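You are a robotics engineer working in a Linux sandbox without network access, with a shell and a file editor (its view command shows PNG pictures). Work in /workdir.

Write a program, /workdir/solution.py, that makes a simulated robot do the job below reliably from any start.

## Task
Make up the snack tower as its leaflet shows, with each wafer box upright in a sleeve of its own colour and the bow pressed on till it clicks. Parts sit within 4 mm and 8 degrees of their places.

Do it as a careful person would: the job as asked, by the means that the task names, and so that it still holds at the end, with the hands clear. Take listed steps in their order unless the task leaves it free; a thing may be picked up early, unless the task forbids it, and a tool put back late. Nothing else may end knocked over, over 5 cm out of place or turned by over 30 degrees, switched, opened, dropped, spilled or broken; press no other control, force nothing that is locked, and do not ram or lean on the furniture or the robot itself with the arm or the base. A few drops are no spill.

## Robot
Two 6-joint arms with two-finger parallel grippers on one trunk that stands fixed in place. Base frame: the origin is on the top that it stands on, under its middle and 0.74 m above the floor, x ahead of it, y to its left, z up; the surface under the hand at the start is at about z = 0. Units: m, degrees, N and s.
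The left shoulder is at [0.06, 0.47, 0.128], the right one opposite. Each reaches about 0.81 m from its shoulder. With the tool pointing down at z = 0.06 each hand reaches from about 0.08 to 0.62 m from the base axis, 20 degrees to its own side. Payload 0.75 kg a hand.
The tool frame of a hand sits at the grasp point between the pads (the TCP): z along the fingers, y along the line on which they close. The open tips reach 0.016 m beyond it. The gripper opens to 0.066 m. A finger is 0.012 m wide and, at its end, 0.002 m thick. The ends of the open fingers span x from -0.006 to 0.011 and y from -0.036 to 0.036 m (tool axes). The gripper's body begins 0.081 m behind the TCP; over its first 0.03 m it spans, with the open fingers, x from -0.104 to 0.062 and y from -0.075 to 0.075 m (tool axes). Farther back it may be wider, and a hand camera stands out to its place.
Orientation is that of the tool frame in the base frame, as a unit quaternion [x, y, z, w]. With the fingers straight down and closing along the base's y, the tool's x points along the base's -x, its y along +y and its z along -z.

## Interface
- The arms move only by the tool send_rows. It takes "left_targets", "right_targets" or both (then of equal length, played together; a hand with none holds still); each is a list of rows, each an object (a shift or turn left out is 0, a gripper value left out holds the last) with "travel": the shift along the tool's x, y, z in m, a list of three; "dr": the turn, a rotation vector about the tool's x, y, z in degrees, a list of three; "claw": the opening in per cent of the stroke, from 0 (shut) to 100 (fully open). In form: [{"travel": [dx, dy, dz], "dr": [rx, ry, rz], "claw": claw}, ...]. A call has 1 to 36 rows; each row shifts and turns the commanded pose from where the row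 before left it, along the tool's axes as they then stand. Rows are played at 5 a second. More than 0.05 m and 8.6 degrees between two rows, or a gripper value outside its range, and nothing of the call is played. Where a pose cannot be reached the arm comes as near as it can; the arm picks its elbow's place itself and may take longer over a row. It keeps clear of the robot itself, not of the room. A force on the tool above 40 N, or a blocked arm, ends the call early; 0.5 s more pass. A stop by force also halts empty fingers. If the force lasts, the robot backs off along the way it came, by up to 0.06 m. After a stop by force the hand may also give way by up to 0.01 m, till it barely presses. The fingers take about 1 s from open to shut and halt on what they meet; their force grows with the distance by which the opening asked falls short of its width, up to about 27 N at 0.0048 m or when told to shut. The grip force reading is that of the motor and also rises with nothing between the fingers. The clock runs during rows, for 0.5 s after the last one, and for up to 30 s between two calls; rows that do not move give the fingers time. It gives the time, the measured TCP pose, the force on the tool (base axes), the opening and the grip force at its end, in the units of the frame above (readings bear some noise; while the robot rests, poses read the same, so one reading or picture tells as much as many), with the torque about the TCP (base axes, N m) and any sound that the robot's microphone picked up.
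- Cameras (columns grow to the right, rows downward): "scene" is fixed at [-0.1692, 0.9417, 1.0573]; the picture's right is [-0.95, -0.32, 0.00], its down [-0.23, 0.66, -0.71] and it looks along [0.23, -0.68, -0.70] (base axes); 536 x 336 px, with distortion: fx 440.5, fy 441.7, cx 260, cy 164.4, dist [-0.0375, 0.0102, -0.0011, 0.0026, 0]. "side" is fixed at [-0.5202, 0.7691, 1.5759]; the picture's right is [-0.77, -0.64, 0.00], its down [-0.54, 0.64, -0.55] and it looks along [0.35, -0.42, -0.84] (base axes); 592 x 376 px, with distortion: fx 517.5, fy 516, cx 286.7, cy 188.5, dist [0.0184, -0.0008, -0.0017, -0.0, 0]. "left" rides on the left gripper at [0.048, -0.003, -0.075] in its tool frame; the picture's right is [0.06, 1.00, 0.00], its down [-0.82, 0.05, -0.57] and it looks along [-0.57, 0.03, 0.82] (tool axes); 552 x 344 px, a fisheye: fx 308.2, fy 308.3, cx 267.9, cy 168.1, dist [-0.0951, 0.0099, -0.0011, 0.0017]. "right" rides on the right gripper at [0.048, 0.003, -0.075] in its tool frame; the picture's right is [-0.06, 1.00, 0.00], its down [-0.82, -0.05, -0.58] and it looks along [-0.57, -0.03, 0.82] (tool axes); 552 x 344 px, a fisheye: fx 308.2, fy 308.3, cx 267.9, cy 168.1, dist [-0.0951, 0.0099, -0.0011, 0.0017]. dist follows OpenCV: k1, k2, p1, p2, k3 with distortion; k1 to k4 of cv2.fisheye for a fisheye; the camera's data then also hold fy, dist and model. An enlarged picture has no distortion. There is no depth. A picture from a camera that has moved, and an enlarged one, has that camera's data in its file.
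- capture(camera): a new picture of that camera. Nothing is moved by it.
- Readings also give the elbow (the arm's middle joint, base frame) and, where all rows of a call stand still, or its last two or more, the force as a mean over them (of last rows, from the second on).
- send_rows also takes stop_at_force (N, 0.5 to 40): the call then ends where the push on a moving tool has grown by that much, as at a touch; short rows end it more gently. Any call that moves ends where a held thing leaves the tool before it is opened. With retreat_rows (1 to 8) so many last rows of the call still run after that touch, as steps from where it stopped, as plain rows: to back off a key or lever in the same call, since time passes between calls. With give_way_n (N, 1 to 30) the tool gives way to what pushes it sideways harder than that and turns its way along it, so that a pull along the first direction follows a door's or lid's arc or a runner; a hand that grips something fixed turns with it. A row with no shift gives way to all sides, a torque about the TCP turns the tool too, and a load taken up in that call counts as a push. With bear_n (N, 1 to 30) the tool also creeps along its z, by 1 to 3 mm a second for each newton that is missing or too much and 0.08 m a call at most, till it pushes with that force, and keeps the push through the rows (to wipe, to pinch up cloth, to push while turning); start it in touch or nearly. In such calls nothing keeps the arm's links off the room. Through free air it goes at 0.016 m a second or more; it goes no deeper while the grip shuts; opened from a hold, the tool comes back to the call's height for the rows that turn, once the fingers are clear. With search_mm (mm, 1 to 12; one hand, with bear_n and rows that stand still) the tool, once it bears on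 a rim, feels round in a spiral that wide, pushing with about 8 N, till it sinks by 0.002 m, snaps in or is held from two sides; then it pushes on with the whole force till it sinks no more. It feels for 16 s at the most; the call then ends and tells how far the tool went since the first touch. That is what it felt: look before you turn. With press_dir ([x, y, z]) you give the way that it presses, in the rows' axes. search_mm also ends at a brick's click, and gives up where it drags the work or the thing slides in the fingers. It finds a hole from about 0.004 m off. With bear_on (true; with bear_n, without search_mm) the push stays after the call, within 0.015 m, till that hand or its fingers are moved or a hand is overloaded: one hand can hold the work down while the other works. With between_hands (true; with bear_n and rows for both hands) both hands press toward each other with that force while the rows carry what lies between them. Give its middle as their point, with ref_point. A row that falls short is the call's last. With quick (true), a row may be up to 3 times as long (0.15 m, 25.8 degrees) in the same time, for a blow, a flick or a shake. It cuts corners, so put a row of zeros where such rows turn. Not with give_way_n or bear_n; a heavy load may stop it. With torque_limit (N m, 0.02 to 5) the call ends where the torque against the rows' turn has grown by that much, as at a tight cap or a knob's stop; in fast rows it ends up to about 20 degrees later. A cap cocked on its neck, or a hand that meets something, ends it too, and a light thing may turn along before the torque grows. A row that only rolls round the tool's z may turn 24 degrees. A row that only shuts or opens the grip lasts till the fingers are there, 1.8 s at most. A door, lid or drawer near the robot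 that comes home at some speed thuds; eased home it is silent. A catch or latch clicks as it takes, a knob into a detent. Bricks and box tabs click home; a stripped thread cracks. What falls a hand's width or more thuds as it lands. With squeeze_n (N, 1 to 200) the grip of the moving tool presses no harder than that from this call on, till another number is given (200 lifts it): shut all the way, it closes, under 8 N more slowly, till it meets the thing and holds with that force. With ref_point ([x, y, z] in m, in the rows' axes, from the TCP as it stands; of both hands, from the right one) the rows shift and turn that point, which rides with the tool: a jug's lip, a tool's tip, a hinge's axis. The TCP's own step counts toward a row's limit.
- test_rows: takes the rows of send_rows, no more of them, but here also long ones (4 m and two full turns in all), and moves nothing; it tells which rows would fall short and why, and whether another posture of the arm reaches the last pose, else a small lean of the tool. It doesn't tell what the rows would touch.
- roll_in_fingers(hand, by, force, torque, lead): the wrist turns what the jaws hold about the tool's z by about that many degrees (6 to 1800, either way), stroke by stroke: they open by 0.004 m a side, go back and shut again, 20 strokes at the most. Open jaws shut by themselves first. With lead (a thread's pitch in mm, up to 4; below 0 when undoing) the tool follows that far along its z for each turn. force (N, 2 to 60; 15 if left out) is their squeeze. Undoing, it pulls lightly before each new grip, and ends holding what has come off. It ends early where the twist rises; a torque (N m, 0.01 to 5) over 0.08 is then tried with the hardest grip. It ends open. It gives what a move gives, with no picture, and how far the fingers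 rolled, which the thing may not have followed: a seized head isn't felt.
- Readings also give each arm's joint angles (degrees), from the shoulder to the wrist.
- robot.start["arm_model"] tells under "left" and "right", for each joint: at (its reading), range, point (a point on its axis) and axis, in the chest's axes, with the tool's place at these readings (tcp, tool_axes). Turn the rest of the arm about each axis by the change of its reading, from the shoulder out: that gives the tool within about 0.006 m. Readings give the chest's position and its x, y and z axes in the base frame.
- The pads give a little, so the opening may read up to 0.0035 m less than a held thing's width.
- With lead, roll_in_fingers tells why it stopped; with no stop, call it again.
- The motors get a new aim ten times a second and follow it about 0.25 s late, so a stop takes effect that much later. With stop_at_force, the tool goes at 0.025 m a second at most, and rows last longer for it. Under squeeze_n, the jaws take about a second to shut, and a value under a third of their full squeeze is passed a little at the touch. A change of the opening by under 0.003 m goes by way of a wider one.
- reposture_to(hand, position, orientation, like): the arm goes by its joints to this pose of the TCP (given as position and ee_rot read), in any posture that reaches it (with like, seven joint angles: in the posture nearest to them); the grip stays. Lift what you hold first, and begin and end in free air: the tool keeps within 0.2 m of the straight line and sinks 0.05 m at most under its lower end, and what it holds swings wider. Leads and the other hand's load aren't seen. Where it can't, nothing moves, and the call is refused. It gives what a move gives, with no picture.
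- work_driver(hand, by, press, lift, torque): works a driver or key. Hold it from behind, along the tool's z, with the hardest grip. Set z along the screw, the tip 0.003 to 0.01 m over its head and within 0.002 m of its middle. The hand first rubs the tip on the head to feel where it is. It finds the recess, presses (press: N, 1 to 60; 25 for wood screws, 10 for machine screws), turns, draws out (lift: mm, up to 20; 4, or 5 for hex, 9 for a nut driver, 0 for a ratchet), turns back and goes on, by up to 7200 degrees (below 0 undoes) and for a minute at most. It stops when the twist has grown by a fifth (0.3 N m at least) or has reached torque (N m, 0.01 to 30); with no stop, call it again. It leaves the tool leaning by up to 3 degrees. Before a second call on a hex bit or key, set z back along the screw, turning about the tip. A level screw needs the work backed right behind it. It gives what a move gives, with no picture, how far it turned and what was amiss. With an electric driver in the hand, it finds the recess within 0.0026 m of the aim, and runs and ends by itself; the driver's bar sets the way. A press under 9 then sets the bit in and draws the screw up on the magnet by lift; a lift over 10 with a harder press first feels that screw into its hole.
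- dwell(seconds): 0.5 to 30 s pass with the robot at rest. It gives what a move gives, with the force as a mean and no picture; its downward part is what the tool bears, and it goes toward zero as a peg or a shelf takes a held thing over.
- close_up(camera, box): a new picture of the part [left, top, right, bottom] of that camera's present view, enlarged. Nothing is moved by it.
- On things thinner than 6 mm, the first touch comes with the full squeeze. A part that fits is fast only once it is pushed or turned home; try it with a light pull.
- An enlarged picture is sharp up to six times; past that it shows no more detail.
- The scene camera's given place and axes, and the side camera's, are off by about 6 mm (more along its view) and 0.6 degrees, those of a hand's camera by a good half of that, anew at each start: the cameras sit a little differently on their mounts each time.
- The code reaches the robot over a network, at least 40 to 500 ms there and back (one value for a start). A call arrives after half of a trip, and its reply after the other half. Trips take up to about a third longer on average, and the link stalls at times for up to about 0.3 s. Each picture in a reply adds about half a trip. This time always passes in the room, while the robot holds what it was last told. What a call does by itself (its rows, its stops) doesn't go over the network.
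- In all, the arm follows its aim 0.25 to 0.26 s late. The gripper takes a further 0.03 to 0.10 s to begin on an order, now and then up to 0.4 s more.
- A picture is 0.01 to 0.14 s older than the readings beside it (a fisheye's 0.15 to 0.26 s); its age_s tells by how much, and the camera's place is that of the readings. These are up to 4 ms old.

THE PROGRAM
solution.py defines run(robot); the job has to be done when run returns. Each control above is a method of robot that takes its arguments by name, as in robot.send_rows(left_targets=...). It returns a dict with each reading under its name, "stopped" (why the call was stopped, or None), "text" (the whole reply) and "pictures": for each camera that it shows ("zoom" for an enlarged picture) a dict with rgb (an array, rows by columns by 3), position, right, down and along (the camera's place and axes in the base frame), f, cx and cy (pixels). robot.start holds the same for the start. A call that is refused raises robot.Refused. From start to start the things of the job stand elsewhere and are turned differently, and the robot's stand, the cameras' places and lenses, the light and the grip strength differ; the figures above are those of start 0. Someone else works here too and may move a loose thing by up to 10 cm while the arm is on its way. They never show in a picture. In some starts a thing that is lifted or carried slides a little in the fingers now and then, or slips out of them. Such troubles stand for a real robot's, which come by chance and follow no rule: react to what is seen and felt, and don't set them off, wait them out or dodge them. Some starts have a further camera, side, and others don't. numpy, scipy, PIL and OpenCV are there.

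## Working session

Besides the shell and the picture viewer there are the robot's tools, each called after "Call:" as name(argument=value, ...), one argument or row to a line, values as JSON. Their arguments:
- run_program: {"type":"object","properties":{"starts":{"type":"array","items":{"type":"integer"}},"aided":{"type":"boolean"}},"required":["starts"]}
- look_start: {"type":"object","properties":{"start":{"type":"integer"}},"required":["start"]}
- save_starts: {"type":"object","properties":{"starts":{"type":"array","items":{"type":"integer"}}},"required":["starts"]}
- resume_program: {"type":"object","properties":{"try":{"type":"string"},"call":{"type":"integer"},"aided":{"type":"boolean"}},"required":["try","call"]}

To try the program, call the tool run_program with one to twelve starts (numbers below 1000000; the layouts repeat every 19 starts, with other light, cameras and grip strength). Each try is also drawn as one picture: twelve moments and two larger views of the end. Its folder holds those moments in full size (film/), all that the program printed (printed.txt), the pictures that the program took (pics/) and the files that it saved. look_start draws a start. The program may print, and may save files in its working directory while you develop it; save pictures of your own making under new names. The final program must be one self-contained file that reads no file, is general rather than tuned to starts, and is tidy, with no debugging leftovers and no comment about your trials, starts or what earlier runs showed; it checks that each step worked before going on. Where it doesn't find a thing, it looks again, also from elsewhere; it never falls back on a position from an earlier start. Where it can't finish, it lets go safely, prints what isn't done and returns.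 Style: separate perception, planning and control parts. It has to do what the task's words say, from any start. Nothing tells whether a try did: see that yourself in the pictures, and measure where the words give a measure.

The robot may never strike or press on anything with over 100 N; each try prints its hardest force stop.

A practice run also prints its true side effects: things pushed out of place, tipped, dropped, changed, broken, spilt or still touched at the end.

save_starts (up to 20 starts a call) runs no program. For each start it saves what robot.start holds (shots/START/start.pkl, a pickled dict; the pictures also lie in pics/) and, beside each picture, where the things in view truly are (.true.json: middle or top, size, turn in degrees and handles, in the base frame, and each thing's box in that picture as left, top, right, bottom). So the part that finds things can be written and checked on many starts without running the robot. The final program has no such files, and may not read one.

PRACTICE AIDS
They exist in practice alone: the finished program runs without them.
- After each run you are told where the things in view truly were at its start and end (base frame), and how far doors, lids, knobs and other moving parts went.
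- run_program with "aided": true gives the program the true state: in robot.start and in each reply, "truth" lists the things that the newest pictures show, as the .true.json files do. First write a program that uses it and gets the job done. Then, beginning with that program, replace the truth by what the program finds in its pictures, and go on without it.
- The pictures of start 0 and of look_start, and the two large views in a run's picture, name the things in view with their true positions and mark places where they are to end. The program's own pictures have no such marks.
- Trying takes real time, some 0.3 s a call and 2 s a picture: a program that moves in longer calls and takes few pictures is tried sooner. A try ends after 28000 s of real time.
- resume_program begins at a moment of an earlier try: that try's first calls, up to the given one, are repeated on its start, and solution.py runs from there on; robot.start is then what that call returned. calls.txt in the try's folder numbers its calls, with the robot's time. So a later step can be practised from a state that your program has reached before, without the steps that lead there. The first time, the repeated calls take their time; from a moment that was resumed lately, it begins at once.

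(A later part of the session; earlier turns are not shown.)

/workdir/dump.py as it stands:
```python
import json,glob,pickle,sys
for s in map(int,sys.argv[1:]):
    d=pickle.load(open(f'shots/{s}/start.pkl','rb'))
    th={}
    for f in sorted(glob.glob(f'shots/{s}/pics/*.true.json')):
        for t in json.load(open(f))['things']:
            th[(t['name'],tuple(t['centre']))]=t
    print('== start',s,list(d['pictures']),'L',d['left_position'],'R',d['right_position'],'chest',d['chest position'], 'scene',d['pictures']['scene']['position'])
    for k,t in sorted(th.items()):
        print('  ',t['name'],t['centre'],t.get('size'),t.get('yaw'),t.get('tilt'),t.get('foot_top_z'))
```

```bash
cd /workdir; python3 dump.py 10 11 12 13 14 15 16 17 18
```

```text
== start 10 ['scene', 'right', 'left', 'side'] L [0.3523, 0.2266, 0.2502] R [0.3402, -0.0987, 0.2487] chest [0.0, -0.0001, 0.128] scene [ 0.2979 -0.9986  1.5088]
   ribbon bow [0.433, -0.081, 0.033] [0.042, 0.042, 0.047] -152.0 0 [0.009, 0.056]
   sweet tube [0.182, -0.364, 0.011] [0.022, 0.022, 0.076] -19.0 90 [0.0, 0.022]
   sweet tube [0.215, -0.33, 0.038] [0.022, 0.022, 0.076] -61.0 0 [0.0, 0.076]
   sweet tube [0.259, -0.237, 0.047] [0.022, 0.022, 0.076] 94.0 0 [0.009, 0.085]
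   sweet tube [0.366, -0.324, 0.038] [0.022, 0.022, 0.076] -27.0 0 [0.0, 0.076]
   tower base [0.259, 0.046, 0.073] [0.196, 0.196, 0.127] 165.0 0 [0.009, 0.136]
   tower kit board [0.309, 0.015, 0.011] [0.64, 0.3, 0.021] -90.0 0 [0.0, 0.021]
   tower leaflet [0.573, -0.015, 0.133] [0.42, 0.193, 0.265] -90.0 0 [0.0, 0.265]
   upper tier [0.364, -0.21, 0.046] [0.156, 0.156, 0.073] -90.0 0 [0.009, 0.082]
   wafer box [0.166, 0.203, 0.057] [0.044, 0.016, 0.095] 42.0 0 [0.009, 0.104]
   wafer box [0.196, 0.393, 0.008] [0.044, 0.016, 0.095] 5.0 90 [0.0, 0.016]
   wafer box [0.267, 0.219, 0.057] [0.044, 0.016, 0.095] -82.0 0 [0.009, 0.104]
   wafer box [0.308, 0.41, 0.014] [0.044, 0.016, 0.095] -17.0 83 [0.0, 0.028]
   wafer box [0.358, 0.301, 0.057] [0.044, 0.016, 0.095] -113.0 0 [0.009, 0.104]
   wafer box [0.456, 0.266, 0.057] [0.044, 0.016, 0.095] 124.0 0 [0.009, 0.104]
   yellow duster [0.364, 0.486, 0.013] None None None None
== start 11 ['scene', 'right', 'left', 'side'] L [0.335, 0.2512, 0.2502] R [0.3471, -0.0714, 0.2484] chest [0.0001, -0.0001, 0.1279] scene [-0.2193  0.4249  0.9393]
   ribbon bow [0.285, 0.21, 0.033] [0.042, 0.042, 0.047] 123.0 0 [0.009, 0.056]
   sweet tube [0.08, -0.268, 0.038] [0.022, 0.022, 0.076] 33.0 0 [0.0, 0.076]
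   sweet tube [0.151, -0.368, 0.038] [0.022, 0.022, 0.076] 90.0 0 [0.0, 0.076]
   sweet tube [0.223, -0.373, 0.038] [0.022, 0.022, 0.076] -70.0 0 [0.0, 0.076]
   sweet tube [0.307, -0.378, 0.038] [0.022, 0.022, 0.076] 107.0 0 [0.0, 0.076]
   tower base [0.218, -0.018, 0.073] [0.196, 0.196, 0.127] -117.0 0 [0.009, 0.136]
   tower kit board [0.309, -0.035, 0.011] [0.64, 0.3, 0.021] -90.0 0 [0.0, 0.021]
   tower leaflet [0.581, -0.045, 0.133] [0.42, 0.193, 0.265] -89.0 0 [0.0, 0.265]
   upper tier [0.364, -0.26, 0.046] [0.156, 0.156, 0.073] -90.0 0 [0.009, 0.082]
   wafer box [0.09, 0.171, 0.048] [0.044, 0.016, 0.095] -21.0 0 [0.0, 0.095]
   wafer box [0.178, 0.358, 0.02] [0.044, 0.016, 0.095] -10.0 76 [0.0, 0.039]
   wafer box [0.194, 0.423, 0.008] [0.044, 0.016, 0.095] 165.0 90 [0.0, 0.016]
   wafer box [0.37, 0.271, 0.057] [0.044, 0.016, 0.095] -114.0 0 [0.009, 0.104]
   wafer box [0.427, 0.058, 0.057] [0.044, 0.016, 0.095] -124.0 0 [0.009, 0.104]
   wafer box [0.501, 0.278, 0.048] [0.044, 0.016, 0.095] 71.0 0 [0.0, 0.095]
   yellow duster [0.365, 0.435, 0.014] None None None None
== start 12 ['scene', 'right', 'left', 'side'] L [0.2712, 0.2286, 0.3324] R [0.3002, -0.4701, 0.3265] chest [-0.0, 0.0001, 0.128] scene [-0.3142  0.5367  0.6541]
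   red dishcloth [0.398, -0.514, 0.019] None None None None
   ribbon bow [0.17, 0.353, 0.024] [0.042, 0.042, 0.047] 79.0 0 [0.0, 0.047]
   sweet tube [0.114, -0.176, 0.038] [0.022, 0.022, 0.076] -26.0 0 [0.0, 0.076]
   sweet tube [0.197, -0.313, 0.047] [0.022, 0.022, 0.076] -18.0 0 [0.009, 0.085]
   sweet tube [0.21, -0.42, 0.038] [0.022, 0.022, 0.076] 4.0 0 [0.0, 0.076]
   sweet tube [0.436, -0.135, 0.047] [0.022, 0.022, 0.076] -41.0 0 [0.009, 0.085]
   tower base [0.192, -0.011, 0.073] [0.196, 0.196, 0.127] 19.0 0 [0.009, 0.136]
   tower kit board [0.309, -0.035, 0.011] [0.64, 0.3, 0.021] -90.0 0 [0.0, 0.021]
   upper tier [0.364, -0.26, 0.046] [0.156, 0.156, 0.073] -90.0 0 [0.009, 0.082]
   wafer box [0.104, 0.294, 0.048] [0.044, 0.016, 0.095] -64.0 0 [0.0, 0.095]
   wafer box [0.24, 0.19, 0.057] [0.044, 0.016, 0.095] -13.0 0 [0.009, 0.104]
   wafer box [0.338, 0.269, 0.057] [0.044, 0.016, 0.095] 73.0 0 [0.009, 0.104]
   wafer box [0.357, 0.052, 0.057] [0.044, 0.016, 0.095] 128.0 0 [0.009, 0.104]
   wafer box [0.416, -0.009, 0.057] [0.044, 0.016, 0.095] -44.0 0 [0.009, 0.104]
   wafer box [0.451, 0.26, 0.057] [0.044, 0.016, 0.095] 80.0 0 [0.009, 0.104]
   yellow duster [0.365, 0.435, 0.014] None None None None
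== start 13 ['scene', 'right', 'left', 'side'] L [0.3125, 0.1675, 0.2496] R [0.3963, -0.471, 0.248] chest [0.0001, 0.0001, 0.1279] scene [-0.2759 -0.9571  0.9357]
   red dishcloth [0.348, -0.514, 0.019] None None None None
   ribbon bow [0.512, 0.224, 0.024] [0.042, 0.042, 0.047] 90.0 0 [0.0, 0.047]
   sweet tube [0.032, -0.306, 0.038] [0.022, 0.022, 0.076] 13.0 0 [0.0, 0.076]
   sweet tube [0.116, -0.259, 0.047] [0.022, 0.022, 0.076] -70.0 0 [0.009, 0.085]
   sweet tube [0.17, -0.373, 0.038] [0.022, 0.022, 0.076] -64.0 0 [0.0, 0.076]
   sweet tube [0.239, -0.425, 0.038] [0.022, 0.022, 0.076] -63.0 0 [0.0, 0.076]
   tower base [0.272, 0.006, 0.073] [0.196, 0.196, 0.127] -121.0 0 [0.009, 0.136]
   tower kit board [0.259, -0.035, 0.011] [0.64, 0.3, 0.021] -90.0 0 [0.0, 0.021]
   tower leaflet [0.529, -0.035, 0.133] [0.42, 0.193, 0.265] -90.0 0 [0.0, 0.265]
   upper tier [0.337, -0.224, 0.046] [0.156, 0.156, 0.073] 93.0 0 [0.009, 0.082]
   wafer box [-0.055, 0.126, 0.048] [0.044, 0.016, 0.095] -97.0 0 [0.0, 0.095]
   wafer box [0.027, 0.179, 0.048] [0.044, 0.016, 0.095] 25.0 0 [0.0, 0.095]
   wafer box [0.141, 0.369, 0.048] [0.044, 0.016, 0.095] 9.0 0 [0.0, 0.095]
   wafer box [0.206, 0.335, 0.048] [0.044, 0.016, 0.095] 103.0 0 [0.0, 0.095]
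   wafer box [0.217, 0.175, 0.057] [0.044, 0.016, 0.095] -14.0 0 [0.009, 0.104]
   wafer box [0.373, 0.368, 0.01] [0.044, 0.016, 0.095] 163.0 91 [0.0, 0.02]
== start 14 ['scene', 'right', 'left', 'side'] L [0.3219, 0.2682, 0.2495] R [0.3957, -0.4694, 0.2046] chest [0.0, -0.0001, 0.1279] scene [-0.1817 -0.5472  0.9642]
   red dishcloth [0.348, -0.464, 0.019] None None None None
   ribbon bow [0.045, 0.258, 0.024] [0.042, 0.042, 0.047] 164.0 0 [0.0, 0.047]
   sweet tube [0.02, -0.197, 0.038] [0.022, 0.022, 0.076] -114.0 0 [0.0, 0.076]
   sweet tube [0.131, -0.35, 0.011] [0.022, 0.022, 0.076] 1.0 90 [-0.002, 0.024]
   sweet tube [0.154, -0.374, 0.038] [0.022, 0.022, 0.076] -154.0 0 [0.0, 0.076]
   sweet tube [0.195, -0.235, 0.047] [0.022, 0.022, 0.076] -101.0 0 [0.009, 0.085]
   tower base [0.224, 0.015, 0.073] [0.196, 0.196, 0.127] -90.0 0 [0.009, 0.136]
   tower kit board [0.259, 0.015, 0.011] [0.64, 0.3, 0.021] -90.0 0 [0.0, 0.021]
   upper tier [0.314, -0.21, 0.046] [0.156, 0.156, 0.073] -90.0 0 [0.009, 0.082]
   wafer box [0.046, 0.154, 0.048] [0.044, 0.016, 0.095] 14.0 0 [0.0, 0.095]
   wafer box [0.15, 0.143, 0.057] [0.044, 0.016, 0.095] -19.0 0 [0.009, 0.104]
   wafer box [0.305, 0.271, 0.057] [0.044, 0.016, 0.095] 160.0 0 [0.009, 0.104]
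   wafer box [0.384, 0.333, 0.057] [0.044, 0.016, 0.095] -163.0 0 [0.009, 0.104]
   wafer box [0.396, 0.059, 0.057] [0.044, 0.016, 0.095] -13.0 0 [0.009, 0.104]
   wafer box [0.396, 0.183, 0.057] [0.044, 0.016, 0.095] -95.0 0 [0.009, 0.104]
   yellow duster [0.315, 0.485, 0.014] None None None None
== start 15 ['scene', 'right', 'left', 'side'] L [0.3991, 0.3261, 0.2495] R [0.396, -0.4701, 0.2049] chest [0.0, -0.0, 0.1279] scene [-0.5983 -0.9781  1.4216]
   red dishcloth [0.398, -0.464, 0.019] None None None None
   ribbon bow [0.343, 0.156, 0.033] [0.042, 0.042, 0.047] -23.0 0 [0.009, 0.056]
   sweet tube [0.099, -0.189, 0.038] [0.022, 0.022, 0.076] 164.0 0 [0.0, 0.076]
   sweet tube [0.112, -0.254, 0.038] [0.022, 0.022, 0.076] 86.0 0 [0.0, 0.076]
   sweet tube [0.281, -0.36, 0.038] [0.022, 0.022, 0.076] -137.0 0 [0.0, 0.076]
   sweet tube [0.455, -0.238, 0.047] [0.022, 0.022, 0.076] 20.0 0 [0.009, 0.085]
   tower base [0.274, 0.015, 0.073] [0.196, 0.196, 0.127] -90.0 0 [0.009, 0.136]
   tower leaflet [0.579, 0.015, 0.133] [0.42, 0.193, 0.265] -90.0 0 [0.0, 0.265]
   upper tier [0.347, -0.193, 0.046] [0.156, 0.156, 0.073] -90.0 0 [0.009, 0.082]
   wafer box [0.116, 0.276, 0.048] [0.044, 0.016, 0.095] 169.0 0 [0.0, 0.095]
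   wafer box [0.118, 0.348, 0.048] [0.044, 0.016, 0.095] 34.0 0 [0.0, 0.095]
   wafer box [0.245, 0.262, 0.057] [0.044, 0.016, 0.095] 98.0 0 [0.009, 0.104]
   wafer box [0.352, 0.318, 0.057] [0.044, 0.016, 0.095] 34.0 0 [0.009, 0.104]
   wafer box [0.45, 0.14, 0.057] [0.044, 0.016, 0.095] 125.0 0 [0.009, 0.104]
   wafer box [0.545, 0.281, 0.022] [0.044, 0.016, 0.095] 88.0 90 [0.0, 0.044]
   yellow duster [0.365, 0.485, 0.014] None None None None
== start 16 ['scene', 'right', 'left', 'side'] L [0.3494, 0.0629, 0.2476] R [0.3053, -0.1802, 0.2507] chest [0.0001, -0.0, 0.1281] scene [-0.3816  0.6912  1.5507]
   red dishcloth [0.398, -0.514, 0.019] None None None None
   ribbon bow [0.165, -0.14, 0.033] [0.042, 0.042, 0.047] 178.0 0 [0.009, 0.056]
   sweet tube [0.086, -0.354, 0.038] [0.022, 0.022, 0.076] 0.0 0 [0.0, 0.076]
   sweet tube [0.114, -0.238, 0.011] [0.022, 0.022, 0.076] 89.0 90 [-0.002, 0.023]
   sweet tube [0.239, -0.39, 0.038] [0.022, 0.022, 0.076] 0.0 0 [0.0, 0.076]
   sweet tube [0.254, -0.445, 0.038] [0.022, 0.022, 0.076] -10.0 0 [0.0, 0.076]
   tower base [0.209, 0.006, 0.073] [0.196, 0.196, 0.127] -176.0 0 [0.009, 0.136]
   tower kit board [0.309, -0.035, 0.011] [0.64, 0.3, 0.021] -90.0 0 [0.0, 0.021]
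   tower leaflet [0.576, -0.074, 0.133] [0.42, 0.193, 0.265] -91.0 0 [0.0, 0.265]
   upper tier [0.364, -0.26, 0.046] [0.156, 0.156, 0.073] -90.0 0 [0.009, 0.082]
   wafer box [0.089, 0.203, 0.008] [0.044, 0.016, 0.095] 102.0 90 [0.0, 0.016]
   wafer box [0.19, 0.278, 0.057] [0.044, 0.016, 0.095] -161.0 0 [0.009, 0.104]
   wafer box [0.304, -0.129, 0.057] [0.044, 0.016, 0.095] -178.0 0 [0.009, 0.104]
   wafer box [0.388, 0.055, 0.057] [0.044, 0.016, 0.095] -83.0 0 [0.009, 0.104]
   wafer box [0.4, -0.047, 0.057] [0.044, 0.016, 0.095] -106.0 0 [0.009, 0.104]
   wafer box [0.447, 0.281, 0.057] [0.044, 0.016, 0.095] -14.0 0 [0.009, 0.104]
== start 17 ['scene', 'right', 'left', 'side'] L [0.3023, 0.1853, 0.2495] R [0.3961, -0.4703, 0.2442] chest [-0.0001, 0.0001, 0.1281] scene [-0.1838  0.4773  0.9165]
   red dishcloth [0.398, -0.514, 0.019] None None None None
   ribbon bow [0.421, -0.074, 0.033] [0.042, 0.042, 0.047] -48.0 0 [0.009, 0.056]
   sweet tube [0.105, -0.173, 0.011] [0.022, 0.022, 0.076] 90.0 90 [-0.004, 0.027]
   sweet tube [0.178, -0.35, 0.047] [0.022, 0.022, 0.076] 81.0 0 [0.009, 0.085]
   sweet tube [0.221, -0.26, 0.047] [0.022, 0.022, 0.076] -13.0 0 [0.009, 0.085]
   sweet tube [0.325, -0.367, 0.038] [0.022, 0.022, 0.076] 175.0 0 [0.0, 0.076]
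   tower base [0.274, -0.035, 0.073] [0.196, 0.196, 0.127] -90.0 0 [0.009, 0.136]
   tower kit board [0.309, -0.035, 0.011] [0.64, 0.3, 0.021] -90.0 0 [0.0, 0.021]
   upper tier [0.364, -0.26, 0.046] [0.156, 0.156, 0.073] -90.0 0 [0.009, 0.082]
   wafer box [0.082, 0.114, 0.022] [0.044, 0.016, 0.095] 1.0 90 [0.0, 0.044]
   wafer box [0.094, 0.307, 0.008] [0.044, 0.016, 0.095] -148.0 90 [0.0, 0.016]
   wafer box [0.118, 0.358, 0.048] [0.044, 0.016, 0.095] 32.0 0 [0.0, 0.095]
   wafer box [0.359, 0.186, 0.057] [0.044, 0.016, 0.095] -73.0 0 [0.009, 0.104]
   wafer box [0.431, 0.019, 0.057] [0.044, 0.016, 0.095] 78.0 0 [0.009, 0.104]
   wafer box [0.436, 0.167, 0.057] [0.044, 0.016, 0.095] 114.0 0 [0.009, 0.104]
   yellow duster [0.365, 0.435, 0.014] None None None None
== start 18 ['scene', 'right', 'left', 'side'] L [0.3594, 0.3309, 0.2511] R [0.2895, -0.0188, 0.248] chest [-0.0002, 0.0003, 0.1278] scene [-0.1579  0.4328  0.9275]
   ribbon bow [0.455, 0.062, 0.033] [0.042, 0.042, 0.047] 92.0 0 [0.009, 0.056]
   sweet tube [0.127, -0.295, 0.038] [0.022, 0.022, 0.076] 170.0 0 [0.0, 0.076]
   sweet tube [0.174, -0.303, 0.038] [0.022, 0.022, 0.076] -142.0 0 [0.0, 0.076]
   sweet tube [0.227, -0.351, 0.038] [0.022, 0.022, 0.076] -16.0 0 [0.0, 0.076]
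   sweet tube [0.287, -0.116, 0.047] [0.022, 0.022, 0.076] 47.0 0 [0.009, 0.085]
   tower base [0.288, 0.038, 0.073] [0.196, 0.196, 0.127] 81.0 0 [0.009, 0.136]
   tower kit board [0.359, 0.015, 0.011] [0.64, 0.3, 0.021] -90.0 0 [0.0, 0.021]
   tower leaflet [0.63, 0.068, 0.133] [0.42, 0.193, 0.265] -90.0 0 [0.0, 0.265]
   upper tier [0.416, -0.231, 0.046] [0.156, 0.156, 0.073] -2.0 0 [0.009, 0.082]
   wafer box [0.137, 0.242, 0.048] [0.044, 0.016, 0.095] -134.0 0 [0.0, 0.095]
   wafer box [0.173, 0.364, 0.048] [0.044, 0.016, 0.095] -1.0 0 [0.0, 0.095]
   wafer box [0.225, 0.25, 0.057] [0.044, 0.016, 0.095] 35.0 0 [0.009, 0.104]
   wafer box [0.228, 0.382, 0.048] [0.044, 0.016, 0.095] -64.0 0 [0.0, 0.095]
   wafer box [0.449, 0.359, 0.048] [0.044, 0.016, 0.095] -6.0 0 [0.0, 0.095]
   wafer box [0.507, 0.129, 0.057] [0.044, 0.016, 0.095] 91.0 0 [0.009, 0.104]
   yellow duster [0.415, 0.485, 0.014] None None None None
```

```bash
cd /workdir; mkdir -p v; cat > solution.py <<'E'
import numpy as np
def run(robot):
    for cam, box in [('scene',[80,50,220,200]),('side',[130,50,270,210]),('scene',[200,140,290,205]),('side',[225,150,305,215]),('side',[260,95,340,175]),('side',[170,140,270,260]),('right',[90,140,330,344]),('right',[250,140,490,344]),('right',[250,80,340,150]),('right',[20,40,140,160])]:
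        r=robot.close_up(camera=cam,box=box)
        print({k:(v if k!='rgb' else v.shape) for k,v in r['pictures']['zoom'].items()})
        print(r['text'])
        print(r.keys())
    r=robot.capture(camera='right')
    print(r['text'], r.keys())
E
python3 - <<'E'
import cv2,numpy as np
ims=[]
for s in [1,2,3,4,5,6]:
    im=cv2.imread(f'/workdir/shots/{s}/pics/000_scene.png'); print(im.shape)
    ims.append(cv2.resize(im,(640,400),interpolation=cv2.INTER_CUBIC))
cv2.imwrite('/workdir/v/m.png',np.vstack([np.hstack(ims[:3]),np.hstack(ims[3:])]))
E
```

```text
(336, 536, 3)
(336, 536, 3)
(336, 536, 3)
(336, 536, 3)
(336, 536, 3)
(336, 536, 3)
```

Call:
run_program(
  starts=[0],
  aided=true,
)

```text
start 0: the program ran to its end; ended at 5 s after 11 calls; force stops 0; side effects: none; picture: runs/002_start0/film.png
truly, at the start (base frame, m): tower base middle [0.224, 0.015, 0.073], turned -90.0 degrees; wafer box middle [0.229, 0.36, 0.048], turned 92.0 degrees; wafer box middle [0.48, 0.32, 0.008], turned -73.0 degrees; wafer box middle [0.309, 0.289, 0.057], turned -45.0 degrees; wafer box middle [0.396, 0.141, 0.057], turned -71.0 degrees; wafer box middle [0.02, 0.206, 0.022], turned 179.0 degrees; wafer box middle [0.055, 0.273, 0.048], turned -165.0 degrees; upper tier middle [0.342, -0.262, 0.046], turned 90.0 degrees; sweet tube middle [0.104, -0.329, 0.038], turned 106.0 degrees; sweet tube middle [0.006, -0.2, 0.038], turned 41.0 degrees; sweet tube middle [0.175, -0.359, 0.038], turned 157.0 degrees; sweet tube middle [0.082, -0.2, 0.038], turned -149.0 degrees; ribbon bow middle [0.376, 0.02, 0.033], turned -171.0 degrees; tower kit board middle [0.259, 0.015, 0.011], turned -90.0 degrees; yellow duster middle [0.314, 0.485, 0.014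]; tower leaflet middle [0.529, 0.015, 0.133], turned -90.0 degrees
truly, at the end (base frame, m): tower base middle [0.224, 0.015, 0.073], turned -90.0 degrees; wafer box middle [0.229, 0.36, 0.048], turned 92.0 degrees; wafer box middle [0.48, 0.32, 0.008], turned -73.0 degrees; wafer box middle [0.309, 0.289, 0.057], turned -45.0 degrees; wafer box middle [0.396, 0.141, 0.057], turned -71.0 degrees; wafer box middle [0.02, 0.206, 0.022], turned 179.0 degrees; wafer box middle [0.055, 0.273, 0.048], turned -165.0 degrees; upper tier middle [0.342, -0.262, 0.046], turned 90.0 degrees; sweet tube middle [0.104, -0.329, 0.038], turned 106.0 degrees; sweet tube middle [0.006, -0.2, 0.038], turned 41.0 degrees; sweet tube middle [0.175, -0.359, 0.038], turned 157.0 degrees; sweet tube middle [0.082, -0.2, 0.038], turned -149.0 degrees; ribbon bow middle [0.376, 0.02, 0.033], turned -171.0 degrees; tower kit board middle [0.259, 0.015, 0.011], turned -90.0 degrees; yellow duster middle [0.314, 0.485, 0.014]; tower leaflet middle [0.529, 0.015, 0.133], turned -90.0 degrees
tures'])
{'position': array([-0.5202,  0.7691,  1.5759]), 'right': array([-0.7658, -0.6431,  0.    ]), 'down': array([-0.5373,  0.6398, -0.5495]), 'along': array([ 0.3534, -0.4208, -0.8355]), 'f': 2452.9, 'cx': 232.9, 'cy': 443.7, 'age_s': 0.102, 'rgb': (380, 592, 3)}
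4.74 times; it has an f, cx and cy of its own
dict_keys(['stopped', 'text', '4.74 times; it has an f, cx and cy of its own', 'truth', 'pictures'])
{'position': array([-0.5202,  0.7691,  1.5759]), 'right': array([-0.7658, -0.6431,  0.    ]), 'down': array([-0.5373,  0.6398, -0.5495]), 'along': array([ 0.3534, -0.4208, -0.8355]), 'f': 1632.4, 'cx': 506.2, 'cy': 153.4, 'age_s': 0.074, 'rgb': (380, 592, 3)}
3.15 times; it has an f, cx and cy of its own
dict_keys(['stopped', 'text', '3.15 times; it has an f, cx and cy of its own', 'truth', 'pictures'])
{'position': array([ 0.241 , -0.0109,  0.3279]), 'right': array([0.0575, 0.9983, 0.0047]), 'down': array([ 0.8167, -0.0498,  0.5749]), 'along': array([ 0.5742, -0.0292, -0.8182]), 'f': 509.8, 'cx': 428.7, 'cy': 91.3, 'age_s': 0.223, 'rgb': (552, 552, 3)}
1.65 times; it has an f, cx and cy of its own
dict_keys(['stopped', 'text', '1.65 times; it has an f, cx and cy of its own', 'truth', 'pictures'])
{'position': array([ 0.241 , -0.0109,  0.3279]), 'right': array([0.0575, 0.9983, 0.0046]), 'down': array([ 0.8167, -0.0497,  0.5748]), 'along': array([ 0.5741, -0.0293, -0.8182]), 'f': 423.8, 'cx': 28.8, 'cy': 94.4, 'age_s': 0.222, 'rgb': (552, 552, 3)}
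1.38 times; it has an f, cx and cy of its own
dict_keys(['stopped', 'text', '1.38 times; it has an f, cx and cy of its own', 'truth', 'pictures'])
{'position': array([ 0.241 , -0.0109,  0.3279]), 'right': array([0.0575, 0.9983, 0.0045]), 'down': array([ 0.8167, -0.0497,  0.5748]), 'along': array([ 0.5741, -0.0294, -0.8182]), 'f': 1784.7, 'cx': 107.7, 'cy': 599.2, 'age_s': 0.217, 'rgb': (552, 552, 3)}
5.79 times; it has an f, cx and cy of its own
dict_keys(['stopped', 'text', '5.79 times; it has an f, cx and cy of its own', 'truth', 'pictures'])
{'position': array([ 0.241 , -0.0108,  0.3278]), 'right': array([0.0575, 0.9983, 0.0044]), 'down': array([ 0.8168, -0.0496,  0.5747]), 'along': array([ 0.5741, -0.0294, -0.8183]), 'f': 616.5, 'cx': 828.6, 'cy': 498.7, 'age_s': 0.239, 'rgb': (552, 552, 3)}
2.00 times; it has an f, cx and cy of its own
dict_keys(['stopped', 'text', '2.00 times; it has an f, cx and cy of its own', 'truth', 'pictures'])
taken dict_keys(['stopped', 'text', 'taken', 'truth', 'pictures'])
```

View /workdir/v/m.png

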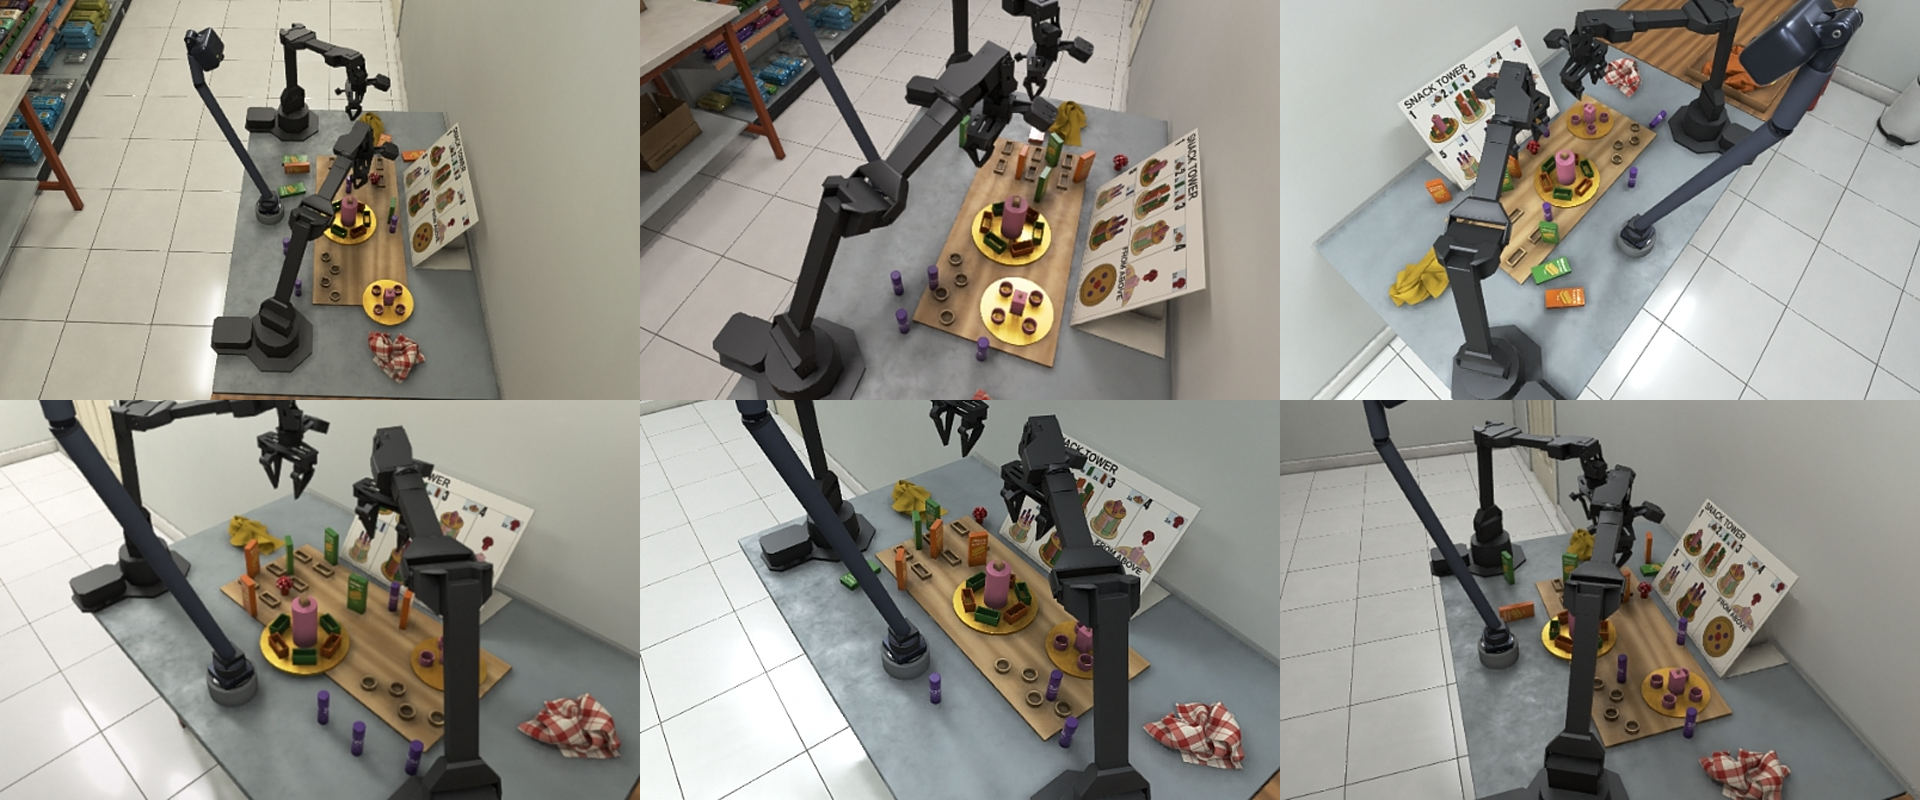

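```bash
cd /workdir; ls runs/002_start0 runs/002_start0/pics; cat runs/002_start0/calls.txt; python3 - <<'E'
import cv2,numpy as np,glob
fs=sorted(glob.glob('/workdir/runs/002_start0/pics/*zoom*.png'))
ims=[cv2.imread(f) for f in fs]
def pad(im):
    o=np.zeros((380,592,3),np.uint8); o[:im.shape[0],:im.shape[1]]=im; return o
cv2.imwrite('/workdir/v/m.png',np.vstack([np.hstack([pad(i) for i in ims[:3]]),np.hstack([pad(i) for i in ims[3:6]])]))
cv2.imwrite('/workdir/v/m2.png',np.vstack([np.hstack([i[::-1,::-1] for i in ims[6:8]]),np.hstack([i[::-1,::-1] for i in ims[8:10]])]))
E
```

```text
runs/002_start0:
calls.txt
film
film.png
pics
printed.txt
solution.py

runs/002_start0/pics:
000_left.json
000_left.png
000_right.json
000_right.png
000_scene.json
000_scene.png
000_side.json
000_side.png
001_zoom.json
001_zoom.png
002_zoom.json
002_zoom.png
003_zoom.json
003_zoom.png
004_zoom.json
004_zoom.png
005_zoom.json
005_zoom.png
006_zoom.json
006_zoom.png
007_zoom.json
007_zoom.png
008_zoom.json
008_zoom.png
009_zoom.json
009_zoom.png
010_zoom.json
010_zoom.png
011_right.json
011_right.png
1 0.2 s close_up
2 0.7 s close_up
3 1.1 s close_up
4 1.5 s close_up
5 1.9 s close_up
6 2.3 s close_up
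7 2.7 s close_up
8 3.1 s close_up
9 3.5 s close_up
10 3.9 s close_up
11 4.4 s capture
```

View /workdir/v/m.png

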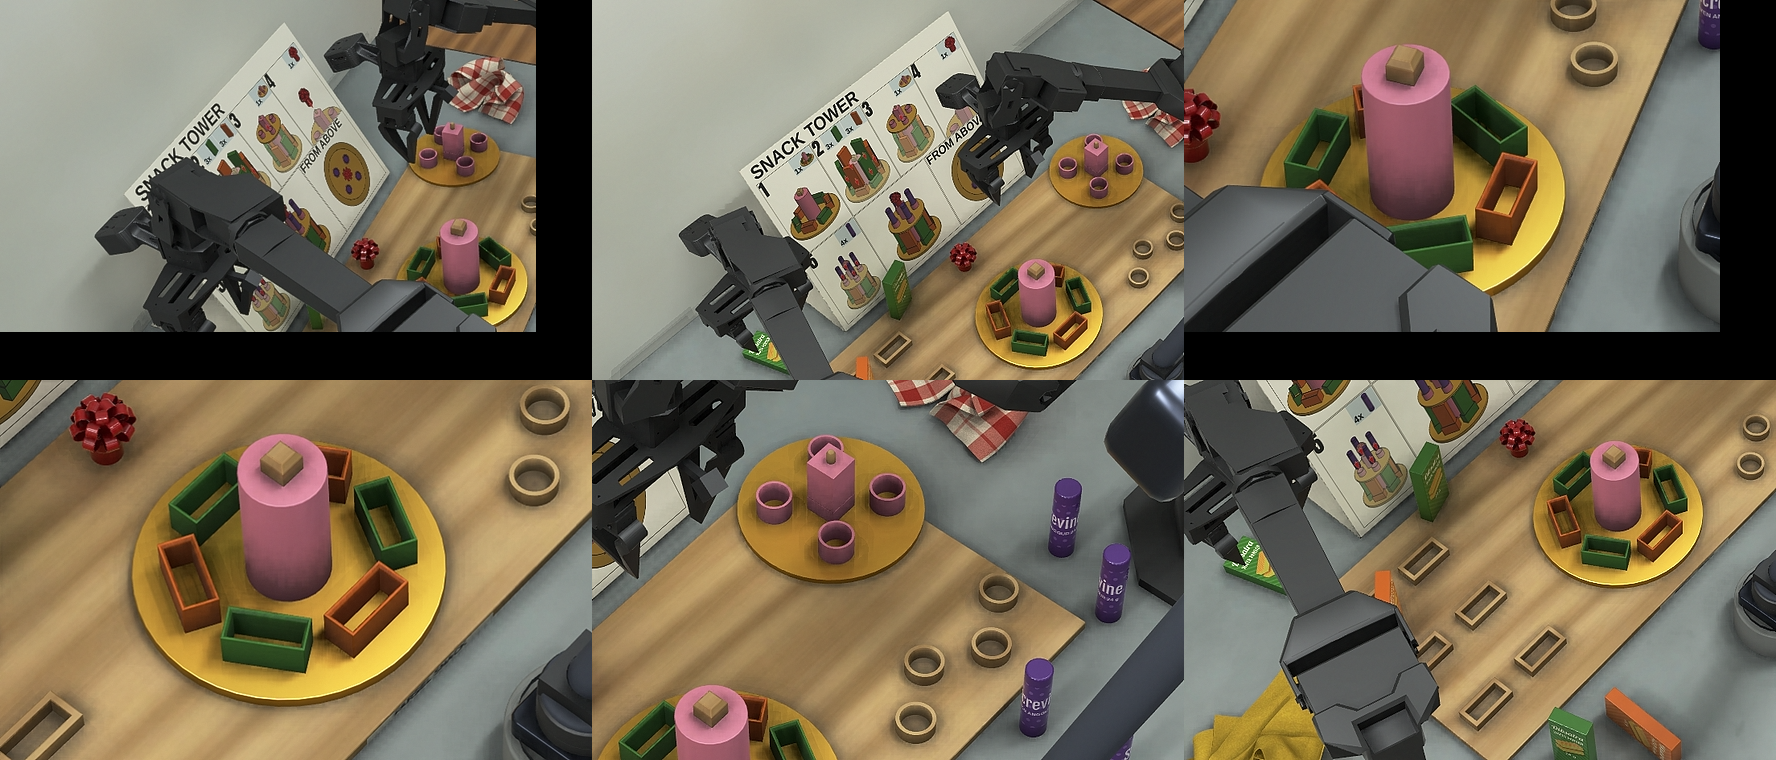

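View /workdir/v/m2.png

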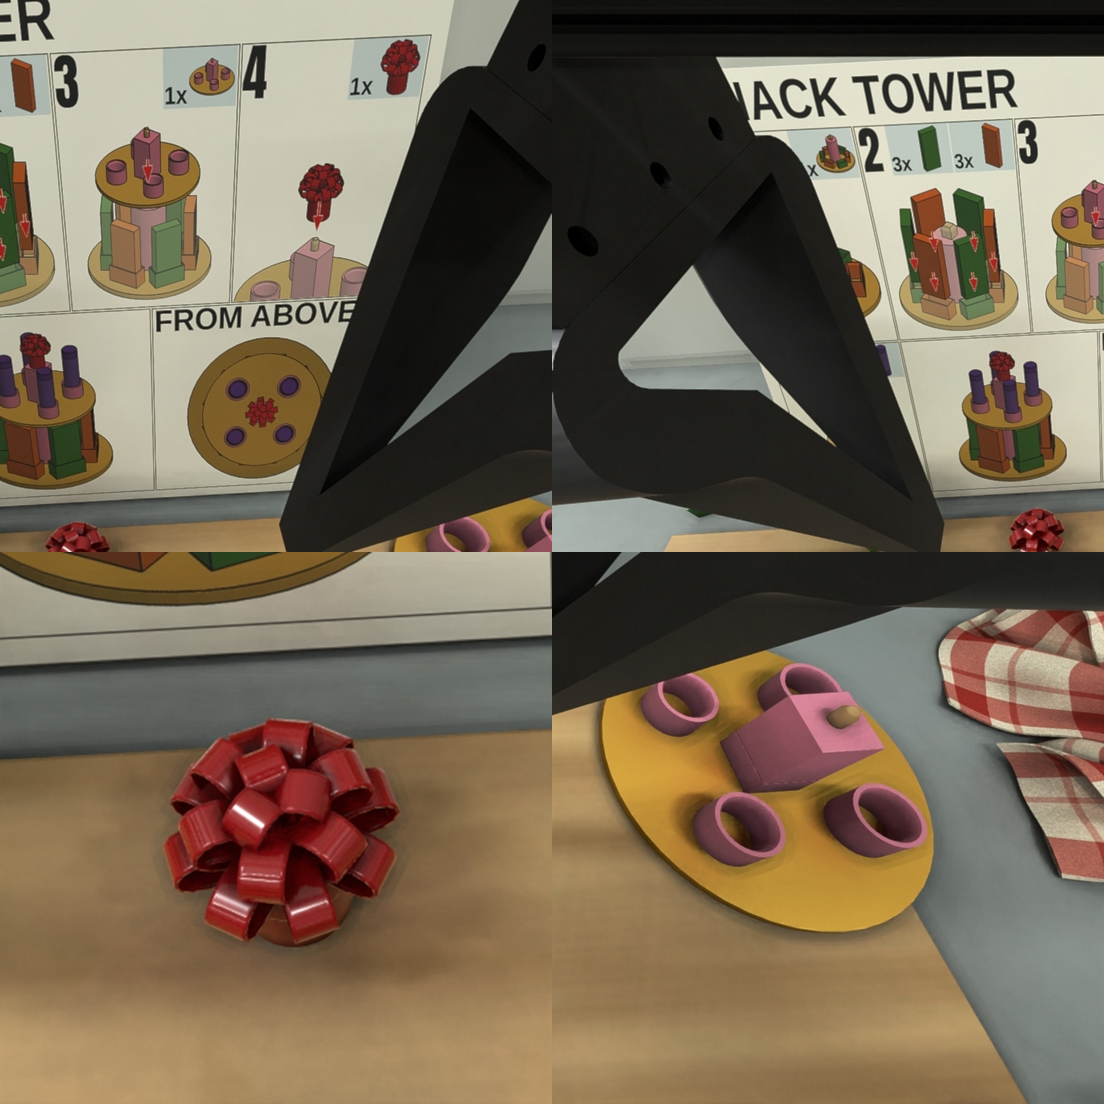

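```bash
cd /workdir; python3 - <<'E'
import cv2,numpy as np,pickle,json
ims=[]
for s in range(7,19):
    im=cv2.imread(f'/workdir/shots/{s}/pics/000_side.png')
    t=[t for t in json.load(open(f'/workdir/shots/{s}/pics/000_side.true.json'))['things']]
    b=np.array([x['box'] for x in t]); c=((b[:,:2].min(0)+b[:,2:].max(0))/2).astype(int); h=max((b[:,2]).max()-b[:,0].min(),(b[:,3].max()-b[:,1].min())*4/3)/2
    M=np.array([[240/h,0,240-c[0]*240/h],[0,240/h,180-c[1]*240/h]])
    o=cv2.warpAffine(im,M,(480,360),flags=cv2.INTER_CUBIC); cv2.putText(o,str(s),(5,20),0,0.7,(0,0,255),2)
    ims.append(o)
cv2.imwrite('/workdir/v/m.png',np.vstack([np.hstack(ims[i:i+4]) for i in (0,4,8)]))
for s in range(19):
    d=pickle.load(open(f'shots/{s}/start.pkl','rb'))
    print(s,[ (c,p['rgb'].shape[:2],p['f'],p['cx'],p['cy']) for c,p in d['pictures'].items()], d['pictures']['side']['position'])
E
```

```text
Traceback (most recent call last):
  File "<stdin>", line 6, in <module>
KeyError: 'box'
```

View /workdir/v/m.png

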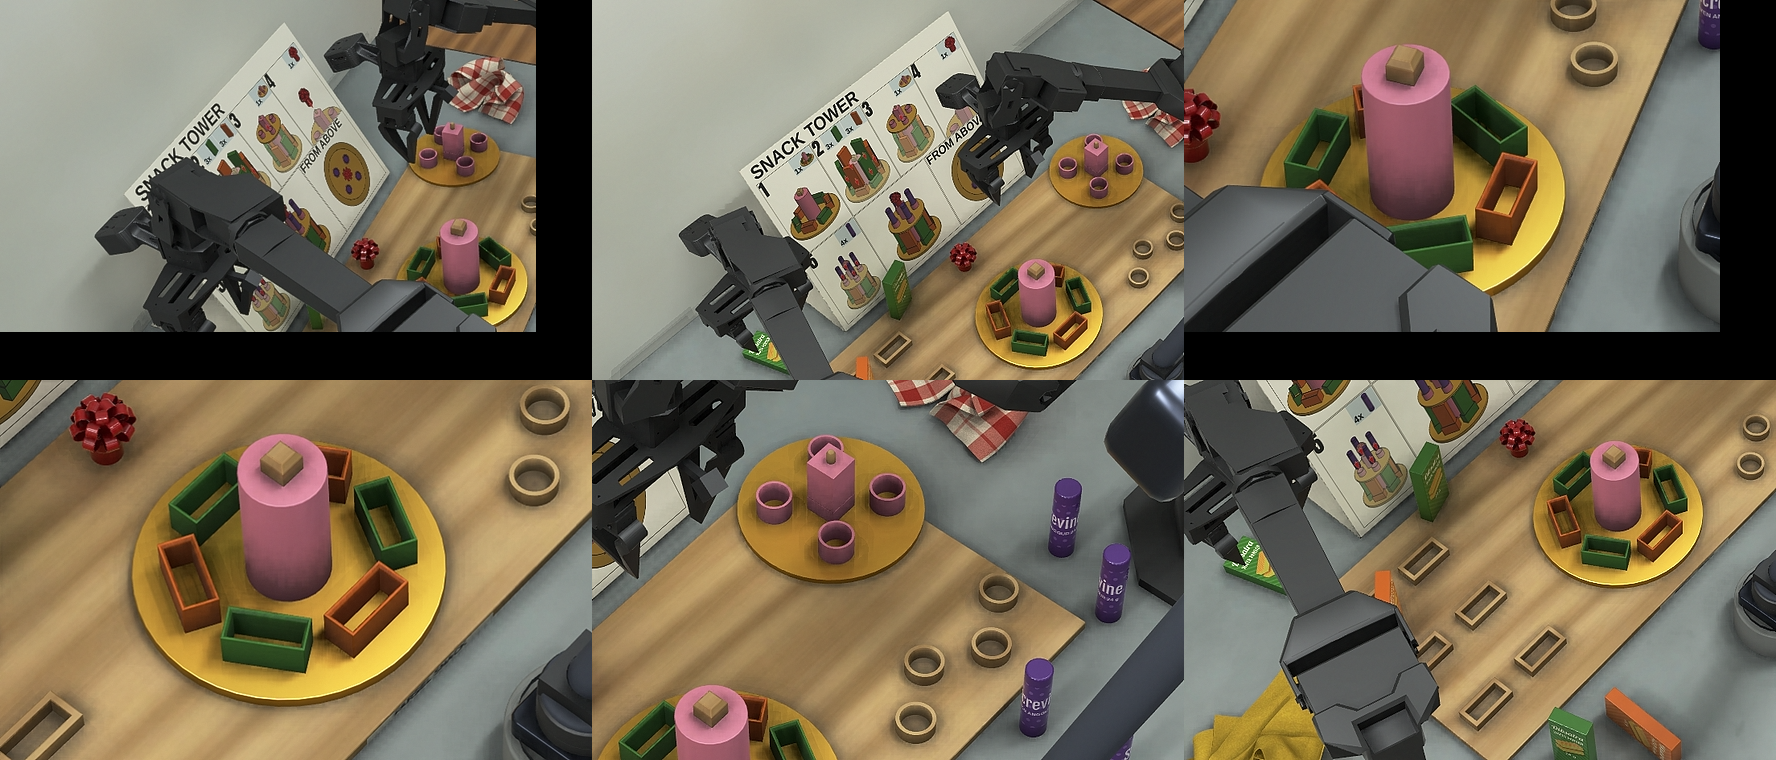

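Call:
look_start(
  start=4,
)

```text
time_s: 0.0
left_position: [0.3045, 0.1815, 0.277]
left_ee_rot: [0.0, 1.0, 0.004, -0.003]
left_ft_force: [0.3, -0.8, -1.0]
left_torque: [0.02, 0.03, -0.03]
left_gripper_width: 0.066
left_grasp_force: 0.2
left_joint angles: [49.7, 5.0, 0.0, 74.4, 0.0, 101.3, 49.6]
left_elbow: [0.1152, 0.4048, 0.4214]
right_position: [0.3441, -0.0858, 0.2485]
right_ee_rot: [-0.001, 1.0, -0.005, -0.005]
right_ft_force: [0.1, -0.5, 0.9]
right_torque: [0.02, -0.04, -0.02]
right_gripper_width: 0.066
right_grasp_force: 0.1
right_joint angles: [53.5, 27.7, 0.0, 46.4, 0.1, 106.7, 53.4]
right_elbow: [0.173, -0.3157, 0.366]
chest position: [0.0003, 0.0001, 0.1279]
chest axes: [[1.0, 0.0, 0.0], [0.0, 1.0, 0.0], [0.0, 0.0, 1.0]]
pictures: runs/003_start4/pics/000_scene.png, runs/003_start4/pics/000_right.png, runs/003_start4/pics/000_left.png, runs/003_start4/pics/000_side.png
```

```bash
cd /workdir; python3 - <<'E'
import cv2,numpy as np,pickle,json
ims=[]
for s in range(7,19):
    im=cv2.imread(f'/workdir/shots/{s}/pics/000_side.png')
    t=[t for t in json.load(open(f'/workdir/shots/{s}/pics/000_side.true.json'))['things']]
    if s==7: print([x for x in t if 'box' not in x])
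    b=np.array([x['box'] for x in t if 'box' in x]); c=((b[:,:2].min(0)+b[:,2:].max(0))/2).astype(int); h=max((b[:,2]).max()-b[:,0].min(),(b[:,3].max()-b[:,1].min())*4/3)/2
    M=np.array([[240/h,0,240-c[0]*240/h],[0,240/h,180-c[1]*240/h]])
    o=cv2.warpAffine(im,M,(480,360),flags=cv2.INTER_CUBIC); cv2.putText(o,str(s),(5,20),0,0.7,(0,0,255),2)
    ims.append(o)
cv2.imwrite('/workdir/v/m.png',np.vstack([np.hstack(ims[i:i+4]) for i in (0,4,8)]))
for s in range(19):
    d=pickle.load(open(f'shots/{s}/start.pkl','rb'))
    print(s,[ (c,p['rgb'].shape[:2],p['f']) for c,p in d['pictures'].items()], d['pictures']['side']['position'])
E
```

```text
[]
0 [('scene', (336, 536), 440.5), ('right', (344, 552), 308.2), ('left', (344, 552), 308.2), ('side', (376, 592), 517.5)] [-0.5202  0.7691  1.5759]
1 [('scene', (336, 536), 440.5), ('right', (344, 552), 308.2), ('left', (344, 552), 308.2), ('side', (376, 592), 517.5)] [-0.4613  1.7335  1.375 ]
2 [('scene', (336, 536), 332.2), ('right', (344, 552), 308.2), ('left', (344, 552), 308.2), ('side', (376, 592), 349.4)] [-0.0691 -0.0503  1.0686]
3 [('scene', (336, 536), 315.2), ('right', (344, 552), 308.2), ('left', (344, 552), 308.2), ('side', (376, 592), 517.5)] [-0.4399  0.8028  1.5211]
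4 [('scene', (336, 536), 402.2), ('right', (344, 552), 308.2), ('left', (344, 552), 308.2), ('side', (376, 592), 467.7)] [-0.1567 -0.2337  1.3857]
5 [('scene', (336, 536), 401.7), ('right', (344, 552), 308.2), ('left', (344, 552), 308.2), ('side', (376, 592), 517.5)] [-0.6714  1.5388  1.423 ]
6 [('scene', (336, 536), 440.5), ('right', (344, 552), 308.2), ('left', (344, 552), 308.2), ('side', (376, 592), 423.1)] [ 0.5658 -0.6533  0.7545]
7 [('scene', (336, 536), 440.5), ('right', (344, 552), 308.2), ('left', (344, 552), 308.2), ('side', (376, 592), 407.5)] [ 0.4749 -0.6764  0.6935]
8 [('scene', (336, 536), 427.1), ('right', (344, 552), 308.2), ('left', (344, 552), 308.2), ('side', (376, 592), 517.5)] [-0.476  -0.7708  1.5411]
9 [('scene', (336, 536), 440.5), ('right', (344, 552), 308.2), ('left', (344, 552), 308.2), ('side', (376, 592), 517.5)] [-1.1868 -1.6142  0.7765]
10 [('scene', (336, 536), 440.5), ('right', (344, 552), 308.2), ('left', (344, 552), 308.2), ('side', (376, 592), 517.5)] [-0.6996 -1.0207  1.0844]
11 [('scene', (336, 536), 373.3), ('right', (344, 552), 308.2), ('left', (344, 552), 308.2), ('side', (376, 592), 517.5)] [ 0.1909 -0.7208  1.2192]
12 [('scene', (336, 536), 376.0), ('right', (344, 552), 308.2), ('left', (344, 552), 308.2), ('side', (376, 592), 517.5)] [-0.5885 -1.7353  1.2722]
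13 [('scene', (336, 536), 440.5), ('right', (344, 552), 308.2), ('left', (344, 552), 308.2), ('side', (376, 592), 517.5)] [-0.3212  0.6471  1.1543]
14 [('scene', (336, 536), 373.5), ('right', (344, 552), 308.2), ('left', (344, 552), 308.2), ('side', (376, 592), 500.0)] [-0.038   0.4834  0.9638]
15 [('scene', (336, 536), 440.5), ('right', (344, 552), 308.2), ('left', (344, 552), 308.2), ('side', (376, 592), 463.6)] [-0.2438 -0.5771  0.8963]
16 [('scene', (336, 536), 440.5), ('right', (344, 552), 308.2), ('left', (344, 552), 308.2), ('side', (376, 592), 466.4)] [-0.2502  0.5148  0.7228]
17 [('scene', (336, 536), 302.5), ('right', (344, 552), 308.2), ('left', (344, 552), 308.2), ('side', (376, 592), 486.2)] [-0.1722 -0.5775  0.9169]
18 [('scene', (336, 536), 347.5), ('right', (344, 552), 308.2), ('left', (344, 552), 308.2), ('side', (376, 592), 369.1)] [ 0.1723 -0.6049  0.863 ]
```

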